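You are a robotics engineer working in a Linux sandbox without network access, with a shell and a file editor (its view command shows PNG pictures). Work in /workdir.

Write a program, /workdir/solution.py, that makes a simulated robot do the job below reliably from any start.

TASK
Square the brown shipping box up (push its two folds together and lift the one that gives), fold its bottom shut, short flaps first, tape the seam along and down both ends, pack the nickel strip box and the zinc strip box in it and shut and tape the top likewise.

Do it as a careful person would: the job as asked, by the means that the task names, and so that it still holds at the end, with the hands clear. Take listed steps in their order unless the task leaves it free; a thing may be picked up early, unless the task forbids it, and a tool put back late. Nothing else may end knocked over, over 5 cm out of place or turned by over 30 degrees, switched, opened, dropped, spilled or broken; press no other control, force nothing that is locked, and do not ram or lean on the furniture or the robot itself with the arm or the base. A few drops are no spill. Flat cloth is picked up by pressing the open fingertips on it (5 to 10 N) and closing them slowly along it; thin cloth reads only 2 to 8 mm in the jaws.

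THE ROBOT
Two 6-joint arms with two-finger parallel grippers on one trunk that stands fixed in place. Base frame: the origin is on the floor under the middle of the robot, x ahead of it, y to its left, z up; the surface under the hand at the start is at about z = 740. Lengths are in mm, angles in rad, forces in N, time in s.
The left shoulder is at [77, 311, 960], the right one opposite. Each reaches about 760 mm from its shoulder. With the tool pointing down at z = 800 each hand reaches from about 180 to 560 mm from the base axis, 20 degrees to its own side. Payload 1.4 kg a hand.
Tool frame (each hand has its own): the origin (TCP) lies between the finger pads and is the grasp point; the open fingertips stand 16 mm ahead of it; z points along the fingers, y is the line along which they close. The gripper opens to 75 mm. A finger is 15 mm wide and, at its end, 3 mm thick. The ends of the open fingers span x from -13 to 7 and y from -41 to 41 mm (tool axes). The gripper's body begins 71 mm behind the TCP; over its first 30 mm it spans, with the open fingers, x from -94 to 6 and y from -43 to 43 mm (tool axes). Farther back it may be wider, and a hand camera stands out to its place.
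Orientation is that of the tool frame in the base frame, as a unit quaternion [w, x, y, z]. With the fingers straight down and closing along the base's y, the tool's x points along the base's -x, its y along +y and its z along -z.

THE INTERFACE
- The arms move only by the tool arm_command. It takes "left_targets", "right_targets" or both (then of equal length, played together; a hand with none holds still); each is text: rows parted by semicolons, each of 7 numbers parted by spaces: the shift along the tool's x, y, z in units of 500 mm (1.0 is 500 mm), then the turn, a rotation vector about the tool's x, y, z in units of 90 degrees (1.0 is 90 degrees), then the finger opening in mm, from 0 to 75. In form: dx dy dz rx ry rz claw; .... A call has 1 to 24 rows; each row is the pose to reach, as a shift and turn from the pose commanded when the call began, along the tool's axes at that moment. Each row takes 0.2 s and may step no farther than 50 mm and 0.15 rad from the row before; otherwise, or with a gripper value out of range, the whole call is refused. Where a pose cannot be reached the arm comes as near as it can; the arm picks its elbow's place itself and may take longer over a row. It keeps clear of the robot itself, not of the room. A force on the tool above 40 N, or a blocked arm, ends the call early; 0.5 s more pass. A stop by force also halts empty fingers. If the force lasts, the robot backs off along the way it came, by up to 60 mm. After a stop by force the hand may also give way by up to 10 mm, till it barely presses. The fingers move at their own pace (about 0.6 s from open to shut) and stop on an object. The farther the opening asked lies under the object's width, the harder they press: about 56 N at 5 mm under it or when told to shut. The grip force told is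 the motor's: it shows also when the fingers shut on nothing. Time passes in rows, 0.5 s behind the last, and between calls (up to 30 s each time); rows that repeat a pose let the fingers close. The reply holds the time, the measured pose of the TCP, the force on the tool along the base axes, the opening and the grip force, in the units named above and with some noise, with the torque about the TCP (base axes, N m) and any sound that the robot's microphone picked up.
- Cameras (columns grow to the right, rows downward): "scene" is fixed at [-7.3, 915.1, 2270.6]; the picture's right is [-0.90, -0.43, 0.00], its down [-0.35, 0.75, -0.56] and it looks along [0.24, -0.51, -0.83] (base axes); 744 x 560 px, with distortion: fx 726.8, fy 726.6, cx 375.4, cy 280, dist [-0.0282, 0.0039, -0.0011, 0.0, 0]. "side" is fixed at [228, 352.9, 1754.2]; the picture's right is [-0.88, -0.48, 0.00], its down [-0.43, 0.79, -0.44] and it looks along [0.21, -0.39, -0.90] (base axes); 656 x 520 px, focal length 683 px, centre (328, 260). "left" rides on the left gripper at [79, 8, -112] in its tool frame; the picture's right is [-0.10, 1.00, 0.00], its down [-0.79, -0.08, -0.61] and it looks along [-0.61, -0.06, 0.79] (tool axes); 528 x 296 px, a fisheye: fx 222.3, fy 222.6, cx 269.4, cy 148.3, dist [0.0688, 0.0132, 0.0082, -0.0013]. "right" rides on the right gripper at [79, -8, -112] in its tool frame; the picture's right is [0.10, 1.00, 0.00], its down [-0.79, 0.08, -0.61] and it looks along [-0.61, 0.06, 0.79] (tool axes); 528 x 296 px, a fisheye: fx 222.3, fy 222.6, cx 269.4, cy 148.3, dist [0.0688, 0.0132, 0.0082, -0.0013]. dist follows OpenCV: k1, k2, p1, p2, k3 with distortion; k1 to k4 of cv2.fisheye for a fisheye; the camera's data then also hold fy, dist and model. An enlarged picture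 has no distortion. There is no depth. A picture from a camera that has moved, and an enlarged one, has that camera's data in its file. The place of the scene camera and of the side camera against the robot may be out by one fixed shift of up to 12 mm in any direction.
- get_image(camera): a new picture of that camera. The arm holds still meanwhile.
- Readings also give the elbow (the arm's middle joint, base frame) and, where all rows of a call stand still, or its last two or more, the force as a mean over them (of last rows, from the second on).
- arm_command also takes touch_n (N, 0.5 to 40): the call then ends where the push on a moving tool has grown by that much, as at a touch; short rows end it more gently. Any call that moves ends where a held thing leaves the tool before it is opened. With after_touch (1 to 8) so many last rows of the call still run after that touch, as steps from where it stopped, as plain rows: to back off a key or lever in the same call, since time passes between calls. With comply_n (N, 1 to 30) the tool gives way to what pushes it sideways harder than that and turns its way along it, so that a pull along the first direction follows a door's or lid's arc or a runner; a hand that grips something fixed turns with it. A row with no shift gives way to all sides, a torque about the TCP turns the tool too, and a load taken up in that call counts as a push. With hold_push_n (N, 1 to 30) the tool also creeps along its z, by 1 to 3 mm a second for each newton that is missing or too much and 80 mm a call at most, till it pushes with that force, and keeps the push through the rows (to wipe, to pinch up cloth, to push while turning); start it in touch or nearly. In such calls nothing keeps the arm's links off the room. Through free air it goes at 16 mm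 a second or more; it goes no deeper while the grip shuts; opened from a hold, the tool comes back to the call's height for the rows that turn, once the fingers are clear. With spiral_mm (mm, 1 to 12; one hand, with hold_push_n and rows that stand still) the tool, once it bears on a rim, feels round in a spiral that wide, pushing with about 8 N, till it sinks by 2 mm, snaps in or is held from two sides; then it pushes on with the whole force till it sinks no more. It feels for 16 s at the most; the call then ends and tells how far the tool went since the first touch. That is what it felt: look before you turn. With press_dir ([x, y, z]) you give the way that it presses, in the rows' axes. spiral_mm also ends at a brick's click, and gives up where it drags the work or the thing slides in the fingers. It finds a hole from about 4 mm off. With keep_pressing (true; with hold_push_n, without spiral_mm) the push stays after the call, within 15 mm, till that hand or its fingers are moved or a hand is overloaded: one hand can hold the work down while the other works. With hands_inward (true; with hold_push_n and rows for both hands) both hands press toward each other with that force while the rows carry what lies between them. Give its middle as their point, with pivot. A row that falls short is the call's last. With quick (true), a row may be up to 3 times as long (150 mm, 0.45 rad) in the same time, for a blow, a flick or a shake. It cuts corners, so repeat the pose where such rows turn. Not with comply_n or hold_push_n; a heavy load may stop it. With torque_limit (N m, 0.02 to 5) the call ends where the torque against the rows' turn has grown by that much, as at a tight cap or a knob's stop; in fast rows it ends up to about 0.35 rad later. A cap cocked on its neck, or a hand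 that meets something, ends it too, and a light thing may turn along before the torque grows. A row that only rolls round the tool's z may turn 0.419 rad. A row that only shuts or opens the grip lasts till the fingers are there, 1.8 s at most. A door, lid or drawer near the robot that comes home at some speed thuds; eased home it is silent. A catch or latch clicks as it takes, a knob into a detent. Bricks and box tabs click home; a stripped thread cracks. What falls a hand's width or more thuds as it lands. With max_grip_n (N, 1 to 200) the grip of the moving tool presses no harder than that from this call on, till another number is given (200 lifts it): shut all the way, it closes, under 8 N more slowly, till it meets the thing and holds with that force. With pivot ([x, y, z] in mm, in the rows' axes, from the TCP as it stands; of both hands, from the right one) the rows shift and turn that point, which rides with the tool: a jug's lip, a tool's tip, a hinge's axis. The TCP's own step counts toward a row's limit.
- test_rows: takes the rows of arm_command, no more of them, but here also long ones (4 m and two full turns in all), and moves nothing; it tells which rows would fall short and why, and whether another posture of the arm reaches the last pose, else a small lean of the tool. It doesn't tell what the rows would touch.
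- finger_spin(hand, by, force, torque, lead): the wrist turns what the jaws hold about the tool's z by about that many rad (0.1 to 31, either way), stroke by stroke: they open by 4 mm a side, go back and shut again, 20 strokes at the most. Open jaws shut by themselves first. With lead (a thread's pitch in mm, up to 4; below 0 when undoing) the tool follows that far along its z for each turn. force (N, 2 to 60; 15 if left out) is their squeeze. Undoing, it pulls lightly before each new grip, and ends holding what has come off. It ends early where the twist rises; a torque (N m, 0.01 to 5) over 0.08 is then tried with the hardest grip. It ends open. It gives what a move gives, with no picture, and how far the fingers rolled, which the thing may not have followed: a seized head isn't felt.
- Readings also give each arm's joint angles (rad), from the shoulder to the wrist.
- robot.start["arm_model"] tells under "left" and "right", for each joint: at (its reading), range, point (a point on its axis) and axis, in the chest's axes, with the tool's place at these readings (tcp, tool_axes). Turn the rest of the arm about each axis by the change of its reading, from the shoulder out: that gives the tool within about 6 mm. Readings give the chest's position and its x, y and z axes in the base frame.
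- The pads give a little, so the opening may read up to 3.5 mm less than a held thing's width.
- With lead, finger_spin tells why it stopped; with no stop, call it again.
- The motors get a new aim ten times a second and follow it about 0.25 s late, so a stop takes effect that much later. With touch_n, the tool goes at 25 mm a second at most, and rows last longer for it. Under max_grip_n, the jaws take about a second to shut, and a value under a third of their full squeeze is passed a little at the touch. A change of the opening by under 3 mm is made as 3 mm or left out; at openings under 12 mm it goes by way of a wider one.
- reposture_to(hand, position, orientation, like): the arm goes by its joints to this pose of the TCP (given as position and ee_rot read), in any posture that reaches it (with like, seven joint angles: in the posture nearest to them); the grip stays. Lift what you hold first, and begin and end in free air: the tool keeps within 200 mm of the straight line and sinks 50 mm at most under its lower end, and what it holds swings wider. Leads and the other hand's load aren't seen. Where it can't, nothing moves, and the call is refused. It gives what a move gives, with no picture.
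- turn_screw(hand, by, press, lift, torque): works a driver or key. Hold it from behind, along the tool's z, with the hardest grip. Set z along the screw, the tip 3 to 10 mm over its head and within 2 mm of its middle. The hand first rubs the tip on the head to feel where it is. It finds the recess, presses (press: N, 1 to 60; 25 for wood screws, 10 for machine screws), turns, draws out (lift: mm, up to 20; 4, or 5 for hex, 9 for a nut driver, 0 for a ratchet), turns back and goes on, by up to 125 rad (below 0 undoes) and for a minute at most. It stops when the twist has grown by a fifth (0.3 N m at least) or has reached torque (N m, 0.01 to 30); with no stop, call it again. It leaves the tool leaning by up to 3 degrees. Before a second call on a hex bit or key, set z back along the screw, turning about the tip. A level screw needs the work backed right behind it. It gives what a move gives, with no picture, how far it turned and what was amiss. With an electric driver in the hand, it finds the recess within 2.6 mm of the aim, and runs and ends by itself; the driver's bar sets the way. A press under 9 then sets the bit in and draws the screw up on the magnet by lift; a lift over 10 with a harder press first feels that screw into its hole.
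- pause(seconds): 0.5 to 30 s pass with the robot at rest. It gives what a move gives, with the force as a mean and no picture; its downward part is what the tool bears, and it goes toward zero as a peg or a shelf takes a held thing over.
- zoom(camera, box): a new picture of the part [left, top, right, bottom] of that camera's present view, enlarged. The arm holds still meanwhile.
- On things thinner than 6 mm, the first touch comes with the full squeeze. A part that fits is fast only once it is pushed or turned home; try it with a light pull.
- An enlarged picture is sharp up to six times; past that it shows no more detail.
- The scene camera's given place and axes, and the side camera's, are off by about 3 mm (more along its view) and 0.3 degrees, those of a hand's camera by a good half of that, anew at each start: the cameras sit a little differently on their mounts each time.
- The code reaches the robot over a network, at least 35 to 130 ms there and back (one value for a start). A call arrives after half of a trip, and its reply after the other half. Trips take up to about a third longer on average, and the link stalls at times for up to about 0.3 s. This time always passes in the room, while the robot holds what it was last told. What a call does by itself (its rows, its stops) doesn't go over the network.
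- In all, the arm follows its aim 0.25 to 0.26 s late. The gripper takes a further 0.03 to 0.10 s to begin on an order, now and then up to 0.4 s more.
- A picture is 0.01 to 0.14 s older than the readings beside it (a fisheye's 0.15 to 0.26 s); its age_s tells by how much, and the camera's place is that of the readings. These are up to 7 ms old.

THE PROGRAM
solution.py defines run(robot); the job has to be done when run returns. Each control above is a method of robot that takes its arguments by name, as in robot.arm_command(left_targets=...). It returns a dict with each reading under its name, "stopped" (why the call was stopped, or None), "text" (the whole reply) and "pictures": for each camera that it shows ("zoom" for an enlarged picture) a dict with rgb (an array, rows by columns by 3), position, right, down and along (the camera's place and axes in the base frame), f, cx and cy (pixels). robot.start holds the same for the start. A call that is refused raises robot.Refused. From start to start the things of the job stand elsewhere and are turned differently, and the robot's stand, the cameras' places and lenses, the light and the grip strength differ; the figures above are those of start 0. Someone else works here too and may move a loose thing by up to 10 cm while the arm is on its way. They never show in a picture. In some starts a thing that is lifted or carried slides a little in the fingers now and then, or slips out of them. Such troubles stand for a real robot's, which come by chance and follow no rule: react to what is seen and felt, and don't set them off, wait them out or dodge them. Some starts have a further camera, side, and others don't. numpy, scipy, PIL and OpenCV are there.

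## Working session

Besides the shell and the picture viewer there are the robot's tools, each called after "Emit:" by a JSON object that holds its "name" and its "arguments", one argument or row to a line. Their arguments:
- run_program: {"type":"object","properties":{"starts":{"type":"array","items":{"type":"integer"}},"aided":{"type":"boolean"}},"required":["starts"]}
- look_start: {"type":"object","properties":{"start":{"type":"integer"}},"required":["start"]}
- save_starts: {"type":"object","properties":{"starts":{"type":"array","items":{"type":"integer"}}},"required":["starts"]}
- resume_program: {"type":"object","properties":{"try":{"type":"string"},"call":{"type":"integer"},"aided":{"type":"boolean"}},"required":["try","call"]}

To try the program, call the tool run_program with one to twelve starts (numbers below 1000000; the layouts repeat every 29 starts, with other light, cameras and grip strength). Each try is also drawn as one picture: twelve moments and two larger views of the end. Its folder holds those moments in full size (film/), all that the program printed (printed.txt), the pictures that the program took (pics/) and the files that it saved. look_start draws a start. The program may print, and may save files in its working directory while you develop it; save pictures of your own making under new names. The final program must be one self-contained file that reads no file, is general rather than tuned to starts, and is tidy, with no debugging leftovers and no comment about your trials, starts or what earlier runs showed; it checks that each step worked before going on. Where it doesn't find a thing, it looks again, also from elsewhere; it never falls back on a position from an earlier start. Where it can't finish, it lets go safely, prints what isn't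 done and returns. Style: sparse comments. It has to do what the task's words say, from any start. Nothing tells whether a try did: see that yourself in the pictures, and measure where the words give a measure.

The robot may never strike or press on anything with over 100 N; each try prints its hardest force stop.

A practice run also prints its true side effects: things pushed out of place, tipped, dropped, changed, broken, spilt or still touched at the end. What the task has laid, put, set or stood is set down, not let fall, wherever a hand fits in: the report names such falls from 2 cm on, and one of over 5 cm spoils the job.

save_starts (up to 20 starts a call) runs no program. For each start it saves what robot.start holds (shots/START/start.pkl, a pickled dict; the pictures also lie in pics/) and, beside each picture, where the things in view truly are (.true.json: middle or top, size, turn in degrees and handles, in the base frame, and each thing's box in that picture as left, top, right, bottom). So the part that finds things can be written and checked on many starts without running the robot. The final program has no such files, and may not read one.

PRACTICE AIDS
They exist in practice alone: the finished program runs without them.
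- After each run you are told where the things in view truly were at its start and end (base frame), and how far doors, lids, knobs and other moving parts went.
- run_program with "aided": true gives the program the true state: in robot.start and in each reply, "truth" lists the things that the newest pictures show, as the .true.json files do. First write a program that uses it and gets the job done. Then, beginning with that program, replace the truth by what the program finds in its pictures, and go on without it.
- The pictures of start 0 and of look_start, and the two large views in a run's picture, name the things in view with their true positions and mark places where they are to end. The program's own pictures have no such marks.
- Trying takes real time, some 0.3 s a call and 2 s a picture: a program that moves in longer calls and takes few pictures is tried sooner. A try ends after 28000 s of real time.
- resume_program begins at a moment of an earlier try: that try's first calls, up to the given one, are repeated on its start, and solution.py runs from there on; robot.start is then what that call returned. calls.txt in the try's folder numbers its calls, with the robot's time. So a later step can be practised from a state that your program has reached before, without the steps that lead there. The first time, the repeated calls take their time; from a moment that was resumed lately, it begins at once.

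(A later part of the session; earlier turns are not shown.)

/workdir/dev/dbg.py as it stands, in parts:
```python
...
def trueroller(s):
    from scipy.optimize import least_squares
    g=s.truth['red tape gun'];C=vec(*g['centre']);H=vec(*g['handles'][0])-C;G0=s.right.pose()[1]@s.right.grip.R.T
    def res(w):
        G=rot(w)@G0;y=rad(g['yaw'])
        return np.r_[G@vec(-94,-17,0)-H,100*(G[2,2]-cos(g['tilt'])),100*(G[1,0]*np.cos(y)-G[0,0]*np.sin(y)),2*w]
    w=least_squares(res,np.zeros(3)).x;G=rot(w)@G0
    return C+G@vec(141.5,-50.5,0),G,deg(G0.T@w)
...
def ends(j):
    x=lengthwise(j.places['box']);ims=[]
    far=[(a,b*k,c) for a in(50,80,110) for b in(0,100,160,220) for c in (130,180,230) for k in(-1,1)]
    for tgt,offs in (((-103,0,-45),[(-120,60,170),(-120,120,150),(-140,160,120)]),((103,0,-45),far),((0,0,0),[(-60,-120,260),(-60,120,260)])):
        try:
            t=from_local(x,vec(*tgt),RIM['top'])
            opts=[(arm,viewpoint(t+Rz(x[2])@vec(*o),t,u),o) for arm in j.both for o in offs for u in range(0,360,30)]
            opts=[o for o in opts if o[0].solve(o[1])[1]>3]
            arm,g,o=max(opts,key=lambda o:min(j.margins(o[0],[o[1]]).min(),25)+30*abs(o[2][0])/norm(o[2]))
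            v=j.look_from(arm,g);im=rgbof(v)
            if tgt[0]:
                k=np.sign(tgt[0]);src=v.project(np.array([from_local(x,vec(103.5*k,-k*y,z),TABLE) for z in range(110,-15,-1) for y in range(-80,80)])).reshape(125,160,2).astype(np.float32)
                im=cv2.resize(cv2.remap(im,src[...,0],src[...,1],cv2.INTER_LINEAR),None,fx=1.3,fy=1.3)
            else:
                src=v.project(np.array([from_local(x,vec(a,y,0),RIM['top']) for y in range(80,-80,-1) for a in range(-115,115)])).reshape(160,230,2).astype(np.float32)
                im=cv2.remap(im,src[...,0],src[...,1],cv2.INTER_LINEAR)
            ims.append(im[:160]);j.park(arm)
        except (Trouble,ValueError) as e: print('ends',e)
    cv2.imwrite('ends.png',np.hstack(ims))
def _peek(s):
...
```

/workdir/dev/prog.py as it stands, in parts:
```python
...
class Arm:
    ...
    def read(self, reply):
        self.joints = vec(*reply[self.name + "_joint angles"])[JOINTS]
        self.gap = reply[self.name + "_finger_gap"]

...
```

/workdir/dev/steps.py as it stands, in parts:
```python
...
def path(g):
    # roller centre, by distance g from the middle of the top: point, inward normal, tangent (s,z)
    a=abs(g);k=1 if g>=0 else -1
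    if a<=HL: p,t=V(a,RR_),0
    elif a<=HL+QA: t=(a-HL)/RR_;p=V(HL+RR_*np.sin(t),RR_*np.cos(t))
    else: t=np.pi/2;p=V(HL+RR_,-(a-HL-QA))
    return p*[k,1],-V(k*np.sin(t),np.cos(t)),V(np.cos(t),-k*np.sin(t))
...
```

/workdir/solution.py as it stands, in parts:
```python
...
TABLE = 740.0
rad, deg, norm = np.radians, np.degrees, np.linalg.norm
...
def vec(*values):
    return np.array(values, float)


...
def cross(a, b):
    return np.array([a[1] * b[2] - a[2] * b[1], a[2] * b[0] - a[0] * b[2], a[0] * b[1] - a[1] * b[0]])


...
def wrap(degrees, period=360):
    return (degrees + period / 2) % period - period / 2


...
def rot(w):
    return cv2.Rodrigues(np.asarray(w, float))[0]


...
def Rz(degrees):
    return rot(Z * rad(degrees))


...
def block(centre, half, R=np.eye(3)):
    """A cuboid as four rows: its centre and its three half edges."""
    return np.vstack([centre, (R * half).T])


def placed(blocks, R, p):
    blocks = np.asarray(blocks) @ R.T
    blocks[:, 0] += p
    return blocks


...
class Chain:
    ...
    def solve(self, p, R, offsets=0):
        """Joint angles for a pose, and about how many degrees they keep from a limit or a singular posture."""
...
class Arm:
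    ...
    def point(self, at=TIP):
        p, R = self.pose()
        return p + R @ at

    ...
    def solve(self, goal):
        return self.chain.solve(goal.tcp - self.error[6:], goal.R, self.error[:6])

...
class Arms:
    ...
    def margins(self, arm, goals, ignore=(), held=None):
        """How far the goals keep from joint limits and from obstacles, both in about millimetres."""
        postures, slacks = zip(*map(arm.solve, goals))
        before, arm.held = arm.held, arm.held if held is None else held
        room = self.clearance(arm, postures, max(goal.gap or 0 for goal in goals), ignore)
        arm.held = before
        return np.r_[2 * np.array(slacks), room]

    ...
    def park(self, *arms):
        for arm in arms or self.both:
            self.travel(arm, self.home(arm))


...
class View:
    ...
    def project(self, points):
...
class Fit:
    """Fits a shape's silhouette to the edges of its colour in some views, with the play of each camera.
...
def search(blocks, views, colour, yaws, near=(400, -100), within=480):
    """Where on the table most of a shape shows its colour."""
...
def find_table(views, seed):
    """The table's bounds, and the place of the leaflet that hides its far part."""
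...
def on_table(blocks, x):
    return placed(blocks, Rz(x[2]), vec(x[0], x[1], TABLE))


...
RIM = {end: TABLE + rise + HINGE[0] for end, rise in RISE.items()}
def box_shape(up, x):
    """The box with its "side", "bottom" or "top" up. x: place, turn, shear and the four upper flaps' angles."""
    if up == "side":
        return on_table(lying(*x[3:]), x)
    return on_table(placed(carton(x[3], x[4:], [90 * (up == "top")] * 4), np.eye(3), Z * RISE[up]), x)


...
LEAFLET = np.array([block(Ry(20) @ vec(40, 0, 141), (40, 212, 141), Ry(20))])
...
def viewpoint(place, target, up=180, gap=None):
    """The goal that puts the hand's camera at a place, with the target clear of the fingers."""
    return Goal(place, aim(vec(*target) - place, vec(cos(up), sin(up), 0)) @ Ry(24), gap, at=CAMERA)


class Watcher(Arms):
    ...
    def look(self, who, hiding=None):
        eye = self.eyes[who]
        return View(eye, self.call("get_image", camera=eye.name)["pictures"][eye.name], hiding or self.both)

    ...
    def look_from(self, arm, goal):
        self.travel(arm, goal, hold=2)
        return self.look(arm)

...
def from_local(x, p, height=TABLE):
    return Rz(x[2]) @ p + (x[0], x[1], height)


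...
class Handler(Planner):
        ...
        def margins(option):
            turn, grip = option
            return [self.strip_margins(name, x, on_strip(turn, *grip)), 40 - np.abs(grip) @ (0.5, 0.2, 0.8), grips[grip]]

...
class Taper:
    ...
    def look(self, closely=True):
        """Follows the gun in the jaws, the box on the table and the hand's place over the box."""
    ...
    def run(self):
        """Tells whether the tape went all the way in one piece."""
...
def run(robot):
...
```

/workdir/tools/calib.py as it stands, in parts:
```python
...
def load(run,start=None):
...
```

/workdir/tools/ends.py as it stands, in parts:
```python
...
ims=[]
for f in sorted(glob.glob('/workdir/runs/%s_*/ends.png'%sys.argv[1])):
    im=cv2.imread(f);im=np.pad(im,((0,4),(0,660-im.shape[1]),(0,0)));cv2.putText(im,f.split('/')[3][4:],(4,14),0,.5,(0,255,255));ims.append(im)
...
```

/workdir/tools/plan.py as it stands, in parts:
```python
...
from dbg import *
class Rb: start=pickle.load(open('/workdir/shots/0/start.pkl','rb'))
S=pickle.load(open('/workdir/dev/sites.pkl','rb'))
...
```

```bash
cd /workdir; ls shots | sort -n | tr '\n' ' '; echo; python3 - <<'E'
import json,glob,pickle
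for f in glob.glob('shots/0/pics/*scene*.true.json'):
    for t in json.load(open(f))['things']: print({k:v for k,v in t.items() if k!='box'})
s=pickle.load(open('shots/0/start.pkl','rb'));print(s.keys())
s2=pickle.load(open('shots/5/start.pkl','rb'))
print(s['arm_model']['left']);print(s2['arm_model']['left'])
E
grep -n "LEAFLET" solution.py; sed -n 653,674p solution.py; sed -n 128,150p solution.py; for s in 400 401 402 403 404 405 406 407 408 409 410 411; do echo $s $(tail -1 runs/125_start$s/calls.txt); done
```

```text
0 1 2 3 4 5 6 7 8 9 10 11 12 13 14 15 16 17 18 19 20 21 22 23 24 25 26 27 28 29 30 31 32 33 34 35 36 37 38 39 290 291 293 295 297 299 302 305 308 311 316 318 325 333 336 
{'name': 'brown shipping box', 'centre': [479.0, -93.0, 742.0], 'size': [200.0, 91.0, 4.0], 'yaw': -98.0, 'tilt': 0, 'foot_top_z': [740.0, 743.0]}
{'name': 'nickel strip box', 'centre': [347.0, 118.0, 758.0], 'size': [100.0, 52.0, 36.0], 'yaw': 106.0, 'tilt': 0, 'foot_top_z': [740.0, 776.0]}
{'name': 'brown shipping box inside', 'top': [440.0, -87.0, 813.0], 'size': [188.0, 128.0], 'yaw': -98.0}
{'name': 'zinc strip box', 'centre': [541.0, 119.0, 758.0], 'size': [100.0, 52.0, 36.0], 'yaw': 28.0, 'tilt': 0, 'foot_top_z': [740.0, 776.0]}
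{'name': 'brown shipping box front bottom flap', 'centre': [399.0, -82.0, 742.0], 'handles': [[376.0, -46.0, 742.0]], 'moves': 'turns', 'axis': [0.13, 0.99, 0.0], 'pivot': [434.0, -87.0, 742.0], 'now': 0.0, 'shut_open': [90.0, 0.0]}
{'name': 'brown shipping box back bottom flap', 'centre': [380.0, -221.0, 751.0], 'handles': [[349.0, -249.0, 751.0]], 'moves': 'turns', 'axis': [-0.13, -0.99, 0.0], 'pivot': [416.0, -225.0, 751.0], 'now': 0.0, 'shut_open': [90.0, 0.0]}
{'name': 'brown shipping box left bottom flap', 'centre': [407.0, -53.0, 748.0], 'handles': [[377.0, -71.0, 749.0]], 'moves': 'turns', 'axis': [-0.13, -0.99, 0.03], 'pivot': [442.0, -57.0, 748.0], 'now': 0.0, 'shut_open': [90.0, 0.0]}
{'name': 'brown shipping box back wall', 'centre': [461.0, -231.0, 751.0], 'moves': 'turns', 'axis': [-0.99, 0.13, 0.0], 'pivot': [448.0, -330.0, 749.0], 'now': 178.0, 'shut_open': [90.0, 0.0]}
{'name': 'brown shipping box left wall', 'centre': [483.0, -63.0, 748.0], 'moves': 'turns', 'axis': [-0.99, 0.13, 0.0], 'pivot': [474.0, -132.0, 749.0], 'now': 2.0, 'shut_open': [90.0, 0.0]}
{'name': 'brown shipping box left top flap', 'centre': [560.0, -73.0, 748.0], 'handles': [[587.0, -77.0, 748.0]], 'moves': 'turns', 'axis': [0.13, 0.99, -0.03], 'pivot': [525.0, -68.0, 748.0], 'now': 0.0, 'shut_open': [90.0, 0.0]}
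{'name': 'brown shipping box front top flap', 'centre': [560.0, -103.0, 742.0], 'handles': [[587.0, -107.0, 742.0]], 'moves': 'turns', 'axis': [-0.13, -0.99, 0.0], 'pivot': [525.0, -99.0, 742.0], 'now': 0.0, 'shut_open': [90.0, 0.0]}
{'name': 'brown shipping box back top flap', 'centre': [542.0, -242.0, 751.0], 'handles': [[569.0, -246.0, 751.0]], 'moves': 'turns', 'axis': [0.13, 0.99, 0.0], 'pivot': [506.0, -237.0, 751.0], 'now': 0.0, 'shut_open': [90.0, 0.0]}
dict_keys(['stopped', 'text', 't', 'left_position', 'left_ee_rot', 'left_force', 'left_torque', 'left_finger_gap', 'left_grasp_force', 'left_joint angles', 'left_elbow', 'right_position', 'right_ee_rot', 'right_force', 'right_torque', 'right_finger_gap', 'right_grasp_force', 'right_joint angles', 'right_elbow', 'chest position', 'chest axes', 'pictures', 'arm_model'])
{'at': [-0.562, 0.09285, 0.0, 1.69227, 1.37148, 1.58179, -0.54646], 'range': [[-2.58309, 3.01942], [-1.53589, 2.05949], [0.0, 0.0], [0.03491, 3.05433], [-1.53589, 1.53589], [0.03491, 3.10669], [-2.05949, 2.05949]], 'point': [[60.0, 300.0, -40.9], [76.9, 310.6, 0.0], [76.9, 310.6, 0.0], [97.6, 323.7, 262.9], [311.0, 458.1, 269.4], [343.5, 478.5, 194.8], [309.4, 457.5, 160.1]], 'axis': [[0.0, 0.0, -1.0], [-0.5329, 0.8462, 0.0], [0.0, 0.0, 0.0], [-0.5329, 0.8462, 0.0], [-0.5329, 0.8462, 0.0], [0.8461, 0.5328, -0.015], [0.0185, -0.0013, 0.9998]], 'slides': [False, False, False, False, False, False, False], 'tcp': [263.0, 457.0, 29.9], 'tool_axes': [[-0.9997, -0.0154, 0.0185], [-0.0154, 0.9999, 0.0016], [-0.0185, 0.0013, -0.9998]]}
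{'at': [-0.41713, 0.11676, 0.0, 1.69314, 1.36467, 1.56905, -0.4016], 'range': [[-2.58309, 3.01942], [-1.53589, 2.05949], [0.0, 0.0], [0.03491, 3.05433], [-1.53589, 1.53589], [0.03491, 3.10669], [-2.05949, 2.05949]], 'point': [[60.0, 300.0, -40.9], [78.3, 308.1, 0.0], [78.3, 308.1, 0.0], [106.4, 320.5, 262.2], [337.0, 422.7, 262.5], [370.9, 437.8, 187.2], [333.7, 421.3, 153.2]], 'axis': [[0.0, 0.0, -1.0], [-0.4052, 0.9142, 0.0], [0.0, 0.0, 0.0], [-0.4052, 0.9142, 0.0], [-0.4052, 0.9142, 0.0], [0.9138, 0.405, -0.0328], [0.0294, 0.0148, 0.9995]], 'slides': [False, False, False, False, False, False, False], 'tcp': [285.9, 418.6, 23.6], 'tool_axes': [[-0.9994, -0.0154, 0.0296], [-0.0159, 0.9998, -0.0144], [-0.0294, -0.0148, -0.9995]]}
750:LEAFLET = np.array([block(Ry(20) @ vec(40, 0, 141), (40, 212, 141), Ry(20))])
832:        self.obstacles["leaflet"] = on_table(LEAFLET, self.leaflet)
def find_table(views, seed):
    """The table's bounds, and the place of the leaflet that hides its far part."""
    green = np.uint8(plan_view(views, "table", TABLE) > 1)
    solid = cv2.morphologyEx(green, cv2.MORPH_OPEN, np.ones((5, 5)))
    labels = cv2.connectedComponents(cv2.dilate(solid, np.ones((9, 9))))[1]
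    solid *= np.isin(labels, labels[norm(GRID - seed[:2], axis=2) < 260]).astype(np.uint8)
    rows, columns = np.flatnonzero(solid.sum(1) > 16), np.flatnonzero(solid.sum(0) > 16)
    bounds = GRID[rows[[0, -1]], columns[[0, -1]]]
    rim = [(vec(0, y, 0), -X) for y in range(-200, 201, 10)] + [(vec(x, 210 * k, 0), Y * k) for x in range(10, 70, 10) for k in (-1, 1)]
    points = np.array([p + out * d for d in (6, 16, -6, -16) for p, out in rim])
    image = np.pad(np.float32(green), MARGIN)
    images = [image] * (2 * len(rim)) + [-2 * image] * (2 * len(rim))
    return bounds, best_place(points, images, range(-24, 25, 2), (620, bounds[:, 1].mean() + 80), 220)


# ---------------------------------------------------------------- the things

LONG, SHORT, CARD, FLAP = 200.0, 140.0, 3.5, 70.4
HINGE = (46.0, 42.0)  # of the long and short flaps, from the middle of the walls
FLAP_WIDTH = (195.0, 132.0)
FLAT = 2.3  # the shear of the flat box

class Chain:
    def __init__(self, model, chest):
        self.home = vec(*model["at"])[JOINTS]
        self.low, self.high = np.array(model["range"])[JOINTS].T
        self.axes = np.array([unit(vec(*model["axis"][i])) for i in JOINTS])
        self.points = np.array(model["point"])[JOINTS] + chest
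        self.p = vec(*model["tcp"]) + chest
        self.R = aim(vec(*model["tool_axes"][2]), vec(*model["tool_axes"][0]))
        self.wrist = self.points[5] + self.axes[5] * ((self.points[4] - self.points[5]) @ self.axes[5])

    def links(self, q):
        R, t, axes, points = np.eye(3), np.zeros(3), [], []
        for axis, point, angle in zip(self.axes, self.points, q - self.home):
            axes.append(R @ axis)
            points.append(R @ point + t)
            R = R @ rot(axis * angle)
            t = points[-1] - R @ point
        return R @ self.p + t, R @ self.R, np.array(axes), np.array(points)

    def pose(self, q):
        return self.links(q)[:2]

    def solve(self, p, R, offsets=0):
400 818 1541.9 s arm_command
401 982 1687.3 s arm_command
402 804 1497.2 s arm_command
403 816 1518.5 s arm_command
404 777 1447.2 s arm_command
405 1067 1929.0 s arm_command
406 744 1346.2 s arm_command
407 1010 1795.6 s arm_command
408 1042 1950.2 s arm_command
409 967 1729.3 s arm_command
410 1042 1961.4 s arm_command
411 795 1542.0 s arm_command
```

```bash
cd /workdir; sed -n 676,735p solution.py; sed -n 573,623p solution.py; cat > dev/inspect_end.py <<'E'
import sys,pickle,traceback
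sys.path.insert(0,'/workdir/old')
from final_123 import *
def inspect(robot):
    start=dict(robot.start);start['arm_model']=pickle.load(open('/workdir/shots/0/start.pkl','rb'))['arm_model']
    class Proxy:
        def __getattr__(s,k): return start if k=='start' else getattr(robot,k)
    T={}
    class J(Watcher):
        def call(s,c,**k):
            r=super().call(c,**k)
            for t in r.get('truth',[]): T[t['name'].replace('brown shipping ','')]=t
            return r
    j=J(Proxy());j.up='top'
    views=[j.look(w) for w in j.eyes]
    shut=lambda x: box_shape('top',np.r_[x,90,90,90,90,90])
    if 'box' in T and 'box back wall' in T:
        t=T['box'];v=np.cross(Z,Rz(t['yaw'])@X);c=vec(*t['centre']);c=c+72*np.sign(v@(vec(*T['box back wall']['centre'])-c))*v
        x=vec(c[0],c[1],wrap(t['yaw'],180))
    else:
        x=search(shut(np.zeros(3)),views,'card',range(-90,90,6),near=(440,-100),within=200)[:3]
    print('box',x)
    j.obstacles['box']=shut(x)
    try:
        _,leaf=find_table(views,x);j.obstacles['leaflet']=on_table(LEAFLET,leaf);print('leaflet',leaf)
    except Exception: traceback.print_exc()
    if 'red tape gun' in T: j.obstacles['gun']=[block(vec(*T['red tape gun']['centre']),(130,130,35))]
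    far=[(a,b*k,c) for a in(50,80,110) for b in(0,100,160,220) for c in (130,180,230) for k in(-1,1)]
    got=[]
    for tgt,offs in (((103,0,-45),far),((-103,0,-45),[(-120,60,170),(-120,120,150),(-140,160,120)]),((0,0,0),[(-60,-120,260),(-60,120,260)])):
        try:
            t=from_local(x,vec(*tgt),RIM['top'])
            opts=[(arm,viewpoint(t+Rz(x[2])@vec(*o),t,u),o) for arm in j.both for o in offs for u in range(0,360,30)]
            opts=[o for o in opts if o[0].solve(o[1])[1]>3]
            arm,g,o=max(opts,key=lambda o:min(j.margins(o[0],[o[1]]).min(),30)+30*abs(o[2][0])/norm(o[2]))
            got.append((tgt,j.look_from(arm,g),arm,arm.point(vec(-44,0,-150))));j.park(arm)
        except Exception: traceback.print_exc()
    flat,raw=[],[]
    for tgt,v,arm,wrist in got:
        g=1/np.maximum(np.exp(v.chroma).max(2),1)*v.light
        im=np.clip(np.dstack([np.exp(v.chroma[...,1])*g,g,np.exp(v.chroma[...,0])*g])*1.25,0,255).astype(np.uint8)
        box=placed(shut(x),np.eye(3),-wrist);d=np.zeros(6)
        try:
            v.play=0*v.play
            f=Fit(lambda d: placed(box,rot(rad(d[3:])),wrist+d[:3]),np.zeros(6),(6,6,6,3,3,3),[v],'card',spacing=5);d=f.x;print(tgt,arm.name,'fit',f.score,np.round(d,1))
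        except Exception: traceback.print_exc()
        fix=lambda P:(np.array(P)-wrist)@rot(rad(d[3:])).T+wrist+d[:3]
        if tgt[0]:
            k=np.sign(tgt[0]);src=v.project(fix([from_local(x,vec(103.5*k,-k*y,z),TABLE) for z in range(110,-15,-1) for y in range(-80,80)])).reshape(125,160,2).astype(np.float32)
            flat.append(cv2.resize(cv2.remap(im,src[...,0],src[...,1],cv2.INTER_LINEAR),None,fx=1.3,fy=1.3)[:160])
        else:
            src=v.project(fix([from_local(x,vec(a,y,0),RIM['top']) for y in range(80,-80,-1) for a in range(-115,115)])).reshape(160,230,2).astype(np.float32)
            flat.append(cv2.remap(im,src[...,0],src[...,1],cv2.INTER_LINEAR))
        raw.append(im)
    cv2.imwrite('raw.png',np.hstack(raw));cv2.imwrite('ends.png',np.hstack(flat))
E
printf 'import sys;sys.path.insert(0,"/workdir/dev")\nfrom inspect_end import inspect\ndef run(robot):\n    inspect(robot)\n' > solution.py; cat tools/dry.py | head -60
```

```text
def carton(shear=90, upper=(0, 0, 0, 0), lower=(0, 0, 0, 0)):
    """Walls and flaps about the middle of the box, x along the long walls; sides in the order -y, +x, +y, -x."""
    edges = [LONG * X, SHORT * vec(cos(shear), sin(shear), 0)]
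    blocks = []
    for i in range(4):
        sign, kind = 1 if i < 2 else -1, i % 2
        along = unit(edges[kind]) * sign
        out = cross(along, Z)
        middle = edges[1 - kind] * (sign if kind else -sign) / 2 + out * CARD / 2
        blocks.append([middle, edges[kind] / 2 + along, out * CARD / 2, Z * HINGE[kind]])
        for end, angle in ((1, upper[i]), (-1, lower[i])):
            tip = Z * end * cos(angle) - out * sin(angle)
            blocks.append([middle + Z * end * HINGE[kind] + tip * FLAP / 2, along * FLAP_WIDTH[kind] / 2,
                           cross(along, tip) * CARD / 2, tip * FLAP / 2])
    return np.array(blocks)


def lying(shear=FLAT):
    """The box on a long wall, its bottom towards -x; the origin is under the middle of that wall."""
    blocks = carton(shear)
    blocks[:, 0] += vec(cos(shear), sin(shear), 0) * SHORT / 2 + Y * CARD
    return blocks @ np.c_[-Y, Z, -X].T


def on_table(blocks, x):
    return placed(blocks, Rz(x[2]), vec(x[0], x[1], TABLE))


RISE = {"bottom": HINGE[0] + FLAP, "top": HINGE[0] + 1}
RIM = {end: TABLE + rise + HINGE[0] for end, rise in RISE.items()}


def box_shape(up, x):
    """The box with its "side", "bottom" or "top" up. x: place, turn, shear and the four upper flaps' angles."""
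    if up == "side":
        return on_table(lying(*x[3:]), x)
    return on_table(placed(carton(x[3], x[4:], [90 * (up == "top")] * 4), np.eye(3), Z * RISE[up]), x)


def box_bulk(up, x):
    """The box as an obstacle: filled up to its flaps' tips when it stands."""
    if up == "side":
        return box_shape(up, x)
    half = (RIM[up] - TABLE + FLAP * cos(min(x[4:]))) / 2
    return np.vstack([box_shape(up, x), on_table([block(half * Z, (LONG / 2, SHORT / 2, half))], x)])


def lies(x, shear=FLAT):
    return "side", np.r_[x[:3], shear]


def stands(up, x, short=0, long=0):
    return up, np.r_[x[:3], 90, long, short, long, short]


def flap_angle(x, direction):
    """How far the standing box's upper flap on that side is folded in."""
    return x[4 + round((heading(direction) - x[2]) / 90 + 1) % 4]


class Fit:
    """Fits a shape's silhouette to the edges of its colour in some views, with the play of each camera.

    `x` are the shape's parameters, `spread` how well they are known, `score` the share of the outline that fits.
    With `calibrate`, the errors of the arms and cameras are found along with them."""

    def __init__(self, shape, x, spread, views, colour, calibrate=False, reaches=(24, 16, 10, 6, 4, 3, 3), spacing=9, start=None):
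        x, spread, n = vec(*x), vec(*spread), len(x)
        eyes = list(dict.fromkeys(view.eye for view in views)) if calibrate else []
        size = n + 16 * len(views) + 15 * len(eyes)
        maps = np.zeros((len(views), 15, size))
        for i, view in enumerate(views):
            maps[i, :, n + 15 * i:n + 15 * i + 15] = np.diag(view.play)
            if calibrate:
                j = n + 16 * len(views) + 15 * eyes.index(view.eye)
                maps[i, :, j:j + 15] = view.eye.spread
        depths, z = [view.depth(colour) for view in views], np.zeros(size)
        z[:n] = 0 if start is None else (start - x) / spread
        for reach in reaches:
            now = x + z[:n] * spread
            blocks = shape(now)
            changes = np.array([shape(now + 0.01 * d) - blocks for d in np.diag(spread)]) * 100
            H, g, self.counts = np.eye(size), -z, []
            for bleed, (view, depth, A) in enumerate(zip(views, depths, maps), n + 15 * len(views)):
                twist = view.settle(A @ z + (0 if calibrate else view.eye.error)) @ A
                index, place, pixels, normals = view.outline(blocks, spacing)
                offsets, shown = edge_offsets(depth, pixels + normals * BLEED * z[bleed], normals, reach)
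                found = np.isfinite(offsets)
                self.counts.append(((np.abs(offsets[shown]) < 2).sum(), shown.sum()))
                index, place, pixels, normals, offsets = (a[found] for a in (index, place, pixels, normals, offsets))
                points = np.einsum("nk,nkd->nd", place, blocks[index])
                slope = np.stack([((view.project(points + d) - pixels) * normals).sum(1) for d in np.eye(3)], 1)
                J = -np.c_[slope, np.cross(points - view.p, slope)] @ twist
                J[:, :n], J[:, bleed] = np.einsum("nk,pnkd,nd->np", place, changes[:, index], slope), BLEED
                weight = 1 / (1 + (offsets * 4 / reach) ** 2) / (0.8 + reach / 8) ** 2
                H, g = H + (J.T * weight) @ J, g + (J.T * weight) @ offsets
            z = z + np.linalg.solve(H, g)
        self.x, self.spread = x + z[:n] * spread, np.sqrt(np.diag(np.linalg.inv(H))[:n]) * spread
        self.blocks = shape(self.x)
        self.matched, shown = np.sum(self.counts, axis=0)
        self.score = self.matched / max(shown, 15)
        self.play = norm(z[n:n + 15 * len(views)].reshape(-1, 15), axis=1)
        self.errors = {eye: eye.spread @ e for eye, e in zip(eyes, z[size - 15 * len(eyes):].reshape(-1, 15))}
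        for view in views:
            view.settle(view.eye.error)


CELL, MARGIN = 5, 60
GRID = np.stack(np.meshgrid(np.arange(0, 900, CELL), np.arange(-800, 600, CELL), indexing="ij"), 2)


import os,sys;os.environ['DRY']='1';sys.path[:0]=['/workdir/dev','/workdir']
from mot2 import *
class Dry:
    dry=1;Refused=Exception
    def attach(s,b): s.b=b;s.start=dict(b.r);s.start.pop('truth',None)
    def reply(s):
        r={'stopped':None,'t':0,'text':''}
        for h in(s.b.L,s.b.R):
            p,R=h.chain.fk(h.qd);n=h.name
            r.update({n+'_position':p,n+'_ee_rot':R2q(R),n+'_joint angles':np.insert(h.qd,2,0),n+'_force':[0,0,0],n+'_torque':[0,0,0],n+'_finger_gap':h.claw,n+'_grasp_force':0})
        return r
    def arm_command(s,**k): return s.reply()
    def pause(s,**k): return s.reply()
    def get_image(s,camera): return {'pictures':{camera:s.b.cams.get(camera)}}
    def zoom(s,**k): return {'pictures':{'zoom':None}}
import solution
solution.run(Dry())
```

```bash
cd /tmp; cat > t.py <<'E'
import sys,pickle;sys.path.insert(0,'/workdir')
import solution
s=pickle.load(open('/workdir/shots/0/start.pkl','rb'))
class R:
    Refused=KeyError;start=s
    def __getattr__(_,k): return lambda **a: s
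solution.run(R())
E
time python3 t.py
```

```text
box [345.  75. -36.]
leaflet [660. -95. -12.]
(103, 0, -45) right fit 0.0056179775280898875 [ 0.2  0.3  0.2  0.5 -0.3 -0.1]
(-103, 0, -45) left fit 0.38405797101449274 [ 0.9 -2.6  0.7 -5.4 11.3  9.9]
(0, 0, 0) left fit 0.38405797101449274 [ 0.9 -2.6  0.7 -5.4 11.3  9.9]
real	0m4.791s
user	0m4.650s
sys	0m0.190s
```

Emit:
{"name": "resume_program", "arguments": {
  "try": "125_start409",
  "call": 967,
  "aided": true
}}

```text
start 409: the program ran to its end; ended at 1765 s after 16 calls; force stops 0; side effects: none; picture: runs/126_start409/film.png
truly, at the start (base frame, mm): brown shipping box middle [379.0, -131.0, 742.0], turned -3.0 degrees; nickel strip box middle [305.0, 59.0, 758.0], turned -115.0 degrees; brown shipping box inside top [377.0, -171.0, 813.0], turned -3.0 degrees; zinc strip box middle [501.0, 96.0, 758.0], turned 38.0 degrees; brown shipping box left bottom flap middle [345.0, -207.0, 748.0], turned to 0.0 degrees (shut 90.0, open 0.0); brown shipping box left wall middle [349.0, -130.0, 748.0], turned to 2.0 degrees (shut 90.0, open 0.0); brown shipping box front bottom flap middle [375.0, -213.0, 742.0], turned to 0.0 degrees (shut 90.0, open 0.0); brown shipping box left top flap middle [353.0, -53.0, 748.0], turned to 0.0 degrees (shut 90.0, open 0.0); brown shipping box front top flap middle [383.0, -50.0, 742.0], turned to 0.0 degrees (shut 90.0, open 0.0); brown shipping box back bottom flap middle [514.0, -220.0, 751.0], turned to 0.0 degrees (shut 90.0, open 0.0); brown shipping box back wall middle [519.0, -138.0, 751.0], turned to 178.0 degrees (shut 90.0, open 0.0); brown shipping box back top flap middle [523.0, -57.0, 751.0], turned to 0.0 degrees (shut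 90.0, open 0.0); brown shipping box right top flap middle [552.0, -62.0, 744.0], turned to -0.0 degrees (shut 90.0, open 0.0)
truly, at the end (base frame, mm): brown shipping box middle [444.0, -79.0, 787.0], turned 0.0 degrees; nickel strip box middle [477.0, -144.0, 765.0], turned -92.0 degrees; brown shipping box inside top [445.0, -150.0, 748.0], turned 0.0 degrees; zinc strip box middle [408.0, -154.0, 765.0], turned -91.0 degrees; brown shipping box left top flap middle [379.0, -151.0, 829.0], turned to 90.0 degrees (shut 90.0, open 0.0); brown shipping box back top flap middle [445.0, -187.0, 833.0], turned to 90.1 degrees (shut 90.0, open 0.0); brown shipping box left wall middle [343.0, -151.0, 787.0], turned to 89.8 degrees (shut 90.0, open 0.0); brown shipping box back wall middle [446.0, -222.0, 787.0], turned to 90.2 degrees (shut 90.0, open 0.0); brown shipping box front top flap middle [445.0, -114.0, 833.0], turned to 90.3 degrees (shut 90.0, open 0.0); brown shipping box left bottom flap middle [379.0, -151.0, 745.0], turned to 89.7 degrees (shut 90.0, open 0.0); brown shipping box right top flap middle [511.0, -150.0, 829.0], turned to 90.0 degrees (shut 90.0, open 0.0); brown shipping box back bottom flap middle [445.0, -187.0, 742.0], turned to 90.0 degrees (shut 90.0, open 0.0); brown shipping box front bottom flap middle [445.0, -114.0, 742.0], turned to 90.0 degrees (shut 90.0, open 0.0); brown shipping box right wall middle [547.0, -150.0, 787.0], turned to 89.8 degrees (shut 90.0, open 0.0); red tape gun middle [520.0, -500.0, 769.0], turned -2.0 degrees
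truly, parts that move: brown shipping box left bottom flap turns from 90 (shut) to 0 (open) degrees: 0 at the start, 0 to 142.9 on the way, 89.7 at the end; brown shipping box left wall turns from 90 (shut) to 0 (open) degrees: 2 at the start, 2 to 135 on the way, 89.8 at the end; brown shipping box front bottom flap turns from 90 (shut) to 0 (open) degrees: 0 at the start, -1 to 90.3 on the way, 90 at the end; brown shipping box left top flap turns from 90 (shut) to 0 (open) degrees: 0 at the start, 0 to 129.4 on the way, 90 at the end; brown shipping box front top flap turns from 90 (shut) to 0 (open) degrees: 0 at the start, -13.3 to 90.3 on the way, 90.3 at the end; brown shipping box back bottom flap turns from 90 (shut) to 0 (open) degrees: 0 at the start, -2 to 90.4 on the way, 90 at the end; brown shipping box back wall turns from 90 (shut) to 0 (open) degrees: 178 at the start, 45 to 178 on the way, 90.2 at the end; brown shipping box back top flap turns from 90 (shut) to 0 (open) degrees: 0 at the start, -3.2 to 90.3 on the way, 90.1 at the end
box [ 444. -151.    0.]
leaflet [645. -90.  10.]
(103, 0, -45) left fit 0.910828025477707 [-3.4  4.3  5.8 -1.2  0.4  1.2]
(-103, 0, -45) right fit 0.8181818181818182 [ 7.7  1.9  0.7 -1.   1.9 -0.3]
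(0, 0, 0) left fit 0.9414893617021277 [-2.1 -2.9  8.3 -1.4  1.   1.6]
```

```bash
ls -dt /workdir/runs/* | head -3
```

```text
/workdir/runs/126_start409
/workdir/runs/125_start410
/workdir/runs/125_start405
```

```bash
cd /workdir; python3 - <<'E'
import cv2,numpy as np
d='runs/126_start409/'
a=cv2.imread(d+'raw.png');b=cv2.imread(d+'ends.png');b=cv2.resize(b,(a.shape[1],int(b.shape[0]*a.shape[1]/b.shape[1])),interpolation=cv2.INTER_CUBIC)
cv2.imwrite('view/b.png',np.vstack([a,b]))
E
```

```text
(no output)
```

View /workdir/view/b.png

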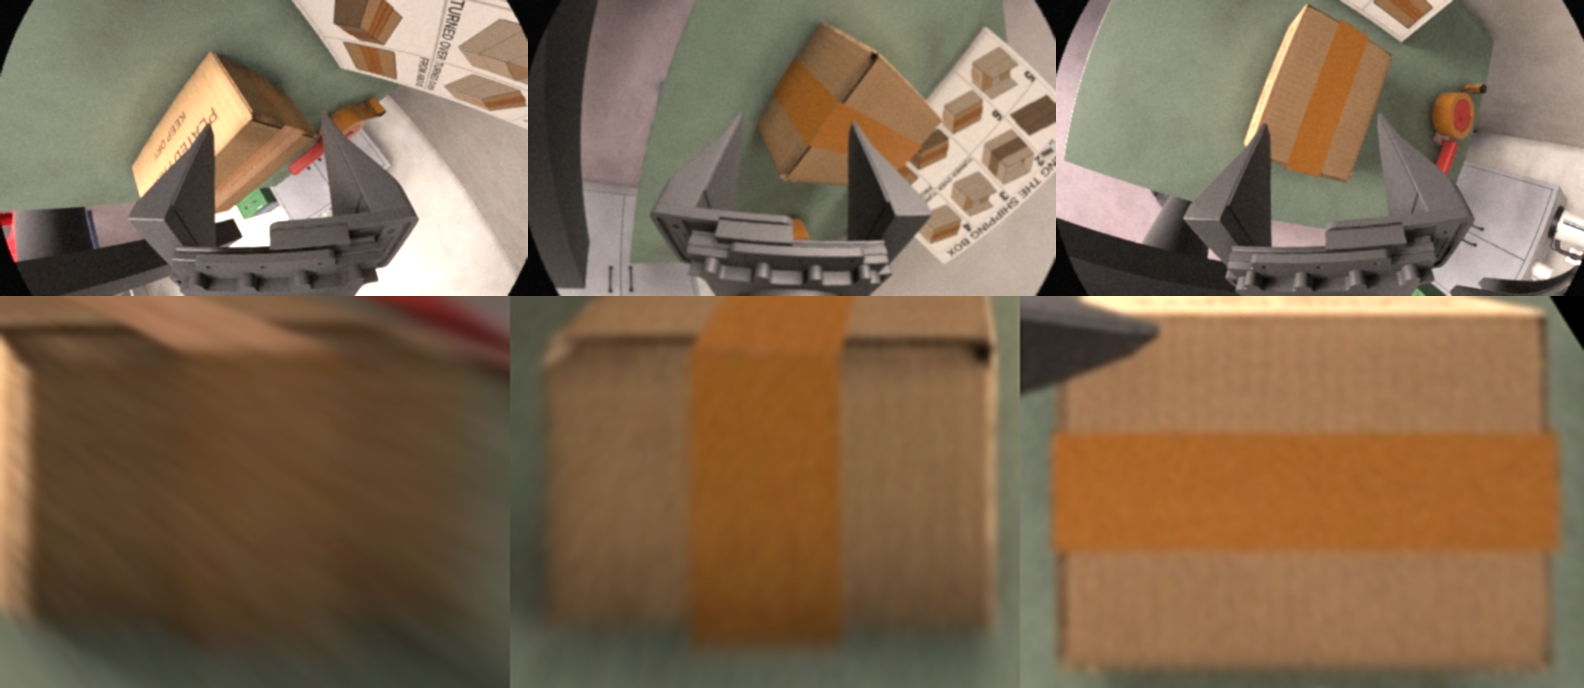

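```bash
cd /workdir; python3 - <<'E'
s=open('dev/inspect_end.py').read()
s=s.replace("for a in(50,80,110) for b in(0,100,160,220) for c in (130,180,230)","for a in(50,80,110,140) for b in(0,100,160,220,280) for c in (90,130,180,230)")
s=s.replace("min(j.margins(o[0],[o[1]]).min(),30)+30*abs","min(j.margins(o[0],[o[1]]).min(),20)+50*abs")
s=s.replace("arm.point(vec(-44,0,-150))));j.park(arm)","""arm.point(vec(-44,0,-150))))
            if tgt[0]:
                px=got[-1][1].project(np.array([from_local(x,vec(tgt[0],y,z),TABLE) for y in(-85,85) for z in(-10,105)]))
                lo,hi=np.clip(px.min(0)-12,0,(526,294)),np.clip(px.max(0)+12,2,(528,296))
                zs.append(j.call('zoom',camera=arm.name,box=[int(v) for v in(*lo,*hi)])['pictures']['zoom']['rgb'][...,::-1]);print('view',arm.name,o)
            j.park(arm)""")
s=s.replace("    got=[]\n","    got=[];zs=[]\n")
s+="    cv2.imwrite('zs.png',np.hstack([cv2.resize(z,(int(z.shape[1]*440/z.shape[0]),440),interpolation=cv2.INTER_AREA) for z in zs]))\n"
open('dev/inspect_end.py','w').write(s)
E
cat > tools/insp.py <<'E'
import cv2,numpy as np,sys,glob
rows=[]
for d in sys.argv[1:]:
    a=cv2.imread(d+'/zs.png');b=cv2.imread(d+'/ends.png')[:,-230:];b=cv2.resize(b,(632,440),interpolation=cv2.INTER_CUBIC)
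    r=np.hstack([a,b]);cv2.putText(r,d.split('/')[-1],(4,18),0,.6,(0,255,255),2);rows.append(r)
w=max(r.shape[1] for r in rows)
cv2.imwrite('/workdir/view/b.png',np.vstack([np.pad(r,((0,2),(0,w-r.shape[1]),(0,0))) for r in rows]))
E
```

```text
(no output)
```

Emit:
{"name": "resume_program", "arguments": {
  "try": "125_start409",
  "call": 967,
  "aided": true
}}

```text
start 409: the program ran to its end; ended at 1764 s after 17 calls; force stops 0; side effects: none; picture: runs/127_start409/film.png
truly, at the start (base frame, mm): brown shipping box middle [379.0, -131.0, 742.0], turned -3.0 degrees; nickel strip box middle [305.0, 59.0, 758.0], turned -115.0 degrees; brown shipping box inside top [377.0, -171.0, 813.0], turned -3.0 degrees; zinc strip box middle [501.0, 96.0, 758.0], turned 38.0 degrees; brown shipping box left bottom flap middle [345.0, -207.0, 748.0], turned to 0.0 degrees (shut 90.0, open 0.0); brown shipping box left wall middle [349.0, -130.0, 748.0], turned to 2.0 degrees (shut 90.0, open 0.0); brown shipping box front bottom flap middle [375.0, -213.0, 742.0], turned to 0.0 degrees (shut 90.0, open 0.0); brown shipping box left top flap middle [353.0, -53.0, 748.0], turned to 0.0 degrees (shut 90.0, open 0.0); brown shipping box front top flap middle [383.0, -50.0, 742.0], turned to 0.0 degrees (shut 90.0, open 0.0); brown shipping box back bottom flap middle [514.0, -220.0, 751.0], turned to 0.0 degrees (shut 90.0, open 0.0); brown shipping box back wall middle [519.0, -138.0, 751.0], turned to 178.0 degrees (shut 90.0, open 0.0); brown shipping box back top flap middle [523.0, -57.0, 751.0], turned to 0.0 degrees (shut 90.0, open 0.0); brown shipping box right top flap middle [552.0, -62.0, 744.0], turned to -0.0 degrees (shut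 90.0, open 0.0)
truly, at the end (base frame, mm): brown shipping box middle [444.0, -79.0, 787.0], turned 0.0 degrees; brown shipping box left top flap middle [379.0, -151.0, 829.0], turned to 90.0 degrees (shut 90.0, open 0.0); brown shipping box back top flap middle [445.0, -187.0, 833.0], turned to 90.1 degrees (shut 90.0, open 0.0); brown shipping box left wall middle [343.0, -151.0, 787.0], turned to 89.8 degrees (shut 90.0, open 0.0); brown shipping box back wall middle [446.0, -222.0, 787.0], turned to 90.2 degrees (shut 90.0, open 0.0); brown shipping box front top flap middle [445.0, -114.0, 833.0], turned to 90.3 degrees (shut 90.0, open 0.0); brown shipping box right top flap middle [511.0, -150.0, 829.0], turned to 90.0 degrees (shut 90.0, open 0.0); brown shipping box right wall middle [547.0, -150.0, 787.0], turned to 89.8 degrees (shut 90.0, open 0.0); red tape gun middle [520.0, -500.0, 769.0], turned -2.0 degrees
truly, parts that move: brown shipping box left bottom flap turns from 90 (shut) to 0 (open) degrees: 0 at the start, 0 to 0 on the way, 0 at the end; brown shipping box left wall turns from 90 (shut) to 0 (open) degrees: 2 at the start, 2 to 89.8 on the way, 89.8 at the end; brown shipping box front bottom flap turns from 90 (shut) to 0 (open) degrees: 0 at the start, 0 to 0 on the way, 0 at the end; brown shipping box left top flap turns from 90 (shut) to 0 (open) degrees: 0 at the start, 0 to 90 on the way, 90 at the end; brown shipping box front top flap turns from 90 (shut) to 0 (open) degrees: 0 at the start, 0 to 90.3 on the way, 90.3 at the end; brown shipping box back bottom flap turns from 90 (shut) to 0 (open) degrees: 0 at the start, 0 to 0 on the way, 0 at the end; brown shipping box back wall turns from 90 (shut) to 0 (open) degrees: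 178 at the start, 90.2 to 178 on the way, 90.2 at the end; brown shipping box back top flap turns from 90 (shut) to 0 (open) degrees: 0 at the start, 0 to 90.1 on the way, 90.1 at the end
box [ 444. -151.    0.]
leaflet [645. -90.  10.]
view left (50, 280, 90)
view left (-120, 60, 170)
(103, 0, -45) left fit 0.9207920792079208 [-1.4  1.1  1.8 -1.3  0.7  0.2]
(-103, 0, -45) left fit 0.8378378378378378 [-1.9  2.8  5.5 -3.3  1.5  1.6]
(0, 0, 0) left fit 0.946524064171123 [-1.6 -2.9  8.3 -1.5  1.   1.7]
```

```bash
cd /workdir; python3 tools/insp.py $(ls -dt runs/* | head -1)
```

```text
(no output)
```

View /workdir/view/b.png

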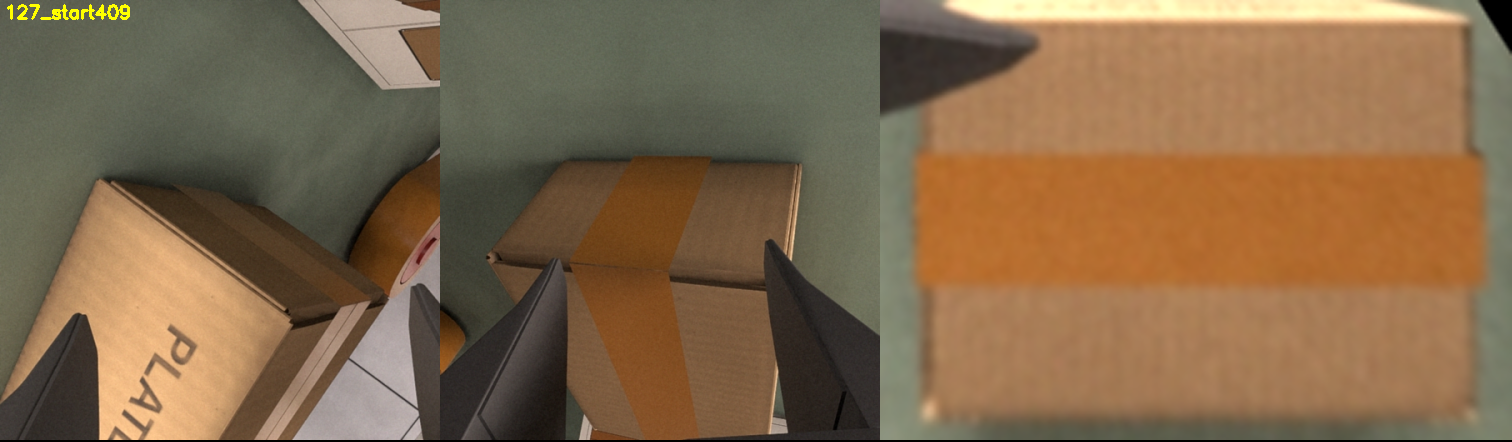

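Emit:
{"name": "resume_program", "arguments": {
  "try": "125_start408",
  "call": 1042,
  "aided": true
}}

```text
start 408: the program ran to its end; ended at 1986 s after 17 calls; force stops 0; side effects: none; picture: runs/128_start408/film.png
truly, at the start (base frame, mm): brown shipping box middle [377.0, -64.0, 742.0], turned -62.0 degrees; nickel strip box middle [370.0, 113.0, 758.0], turned 147.0 degrees; brown shipping box inside top [342.0, -83.0, 813.0], turned -62.0 degrees; zinc strip box middle [560.0, 111.0, 758.0], turned 104.0 degrees; brown shipping box left bottom flap middle [295.0, -74.0, 748.0], turned to 0.0 degrees (shut 90.0, open 0.0); brown shipping box front bottom flap middle [305.0, -102.0, 742.0], turned to 0.0 degrees (shut 90.0, open 0.0); brown shipping box left wall middle [363.0, -38.0, 748.0], turned to 2.0 degrees (shut 90.0, open 0.0); brown shipping box back bottom flap middle [371.0, -226.0, 751.0], turned to 0.0 degrees (shut 90.0, open 0.0); brown shipping box back wall middle [443.0, -188.0, 751.0], turned to 178.0 degrees (shut 90.0, open 0.0); brown shipping box left top flap middle [432.0, -1.0, 748.0], turned to 0.0 degrees (shut 90.0, open 0.0); brown shipping box right bottom flap middle [388.0, -251.0, 744.0], turned to -0.0 degrees (shut 90.0, open 0.0); brown shipping box front top flap middle [449.0, -26.0, 742.0], turned to 0.0 degrees (shut 90.0, open 0.0); brown shipping box right wall middle [457.0, -215.0, 744.0], turned to 2.0 degrees (shut 90.0, open 0.0); brown shipping box back top flap middle [514.0, -150.0, 751.0], turned to 0.0 degrees (shut 90.0, open 0.0); brown shipping box right top flap middle [525.0, -178.0, 744.0], turned to -0.0 degrees (shut 90.0, open 0.0); red tape gun middle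 [519.0, -381.0, 769.0], turned 0.0 degrees
truly, at the end (base frame, mm): brown shipping box middle [441.0, -69.0, 787.0], turned 1.0 degrees; nickel strip box middle [465.0, -134.0, 764.0], turned 92.0 degrees; zinc strip box middle [406.0, -144.0, 765.0], turned 88.0 degrees; brown shipping box left top flap middle [376.0, -143.0, 829.0], turned to 90.0 degrees (shut 90.0, open 0.0); brown shipping box back top flap middle [443.0, -177.0, 833.0], turned to 90.0 degrees (shut 90.0, open 0.0); brown shipping box left wall middle [341.0, -144.0, 787.0], turned to 89.8 degrees (shut 90.0, open 0.0); brown shipping box back wall middle [444.0, -213.0, 787.0], turned to 90.2 degrees (shut 90.0, open 0.0); brown shipping box front top flap middle [441.0, -105.0, 833.0], turned to 90.3 degrees (shut 90.0, open 0.0); brown shipping box left bottom flap middle [376.0, -143.0, 745.0], turned to 89.7 degrees (shut 90.0, open 0.0); brown shipping box right top flap middle [509.0, -140.0, 829.0], turned to 90.0 degrees (shut 90.0, open 0.0); brown shipping box back bottom flap middle [443.0, -177.0, 742.0], turned to 90.0 degrees (shut 90.0, open 0.0); red tape gun middle [530.0, -383.0, 769.0], turned 2.0 degrees; brown shipping box front bottom flap middle [441.0, -105.0, 742.0], turned to 90.0 degrees (shut 90.0, open 0.0); brown shipping box right wall middle [544.0, -139.0, 787.0], turned to 89.8 degrees (shut 90.0, open 0.0)
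truly, parts that move: brown shipping box left bottom flap turns from 90 (shut) to 0 (open) degrees: 0 at the start, 0 to 141.8 on the way, 89.7 at the end; brown shipping box front bottom flap turns from 90 (shut) to 0 (open) degrees: 0 at the start, -0.7 to 90.3 on the way, 90 at the end; brown shipping box left wall turns from 90 (shut) to 0 (open) degrees: 2 at the start, 2 to 135 on the way, 89.8 at the end; brown shipping box back bottom flap turns from 90 (shut) to 0 (open) degrees: 0 at the start, -2.5 to 90.4 on the way, 90 at the end; brown shipping box back wall turns from 90 (shut) to 0 (open) degrees: 178 at the start, 45 to 178 on the way, 90.2 at the end; brown shipping box left top flap turns from 90 (shut) to 0 (open) degrees: 0 at the start, 0 to 129.4 on the way, 90 at the end; brown shipping box right bottom flap turns from 90 (shut) to 0 (open) degrees: -0 at the start, -0 to 143.8 on the way, 89.7 at the end; brown shipping box front top flap turns from 90 (shut) to 0 (open) degrees: 0 at the start, -13.2 to 90.3 on the way, 90.3 at the end
box [ 442.25657326 -140.98903405    1.        ]
leaflet [ 650. -100.    0.]
view left (80, 280, 90)
view left (-120, 60, 170)
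(103, 0, -45) left fit 0.9 [-7.7 -1.6  5.8 -2.2 -1.1  1. ]
(-103, 0, -45) left fit 0.6338028169014085 [-3.2 -4.5  3.3 -4.5  0.3  2.4]
(0, 0, 0) left fit 0.9135802469135802 [-6.2 -5.7  9.8 -4.7  0.   2.4]
```

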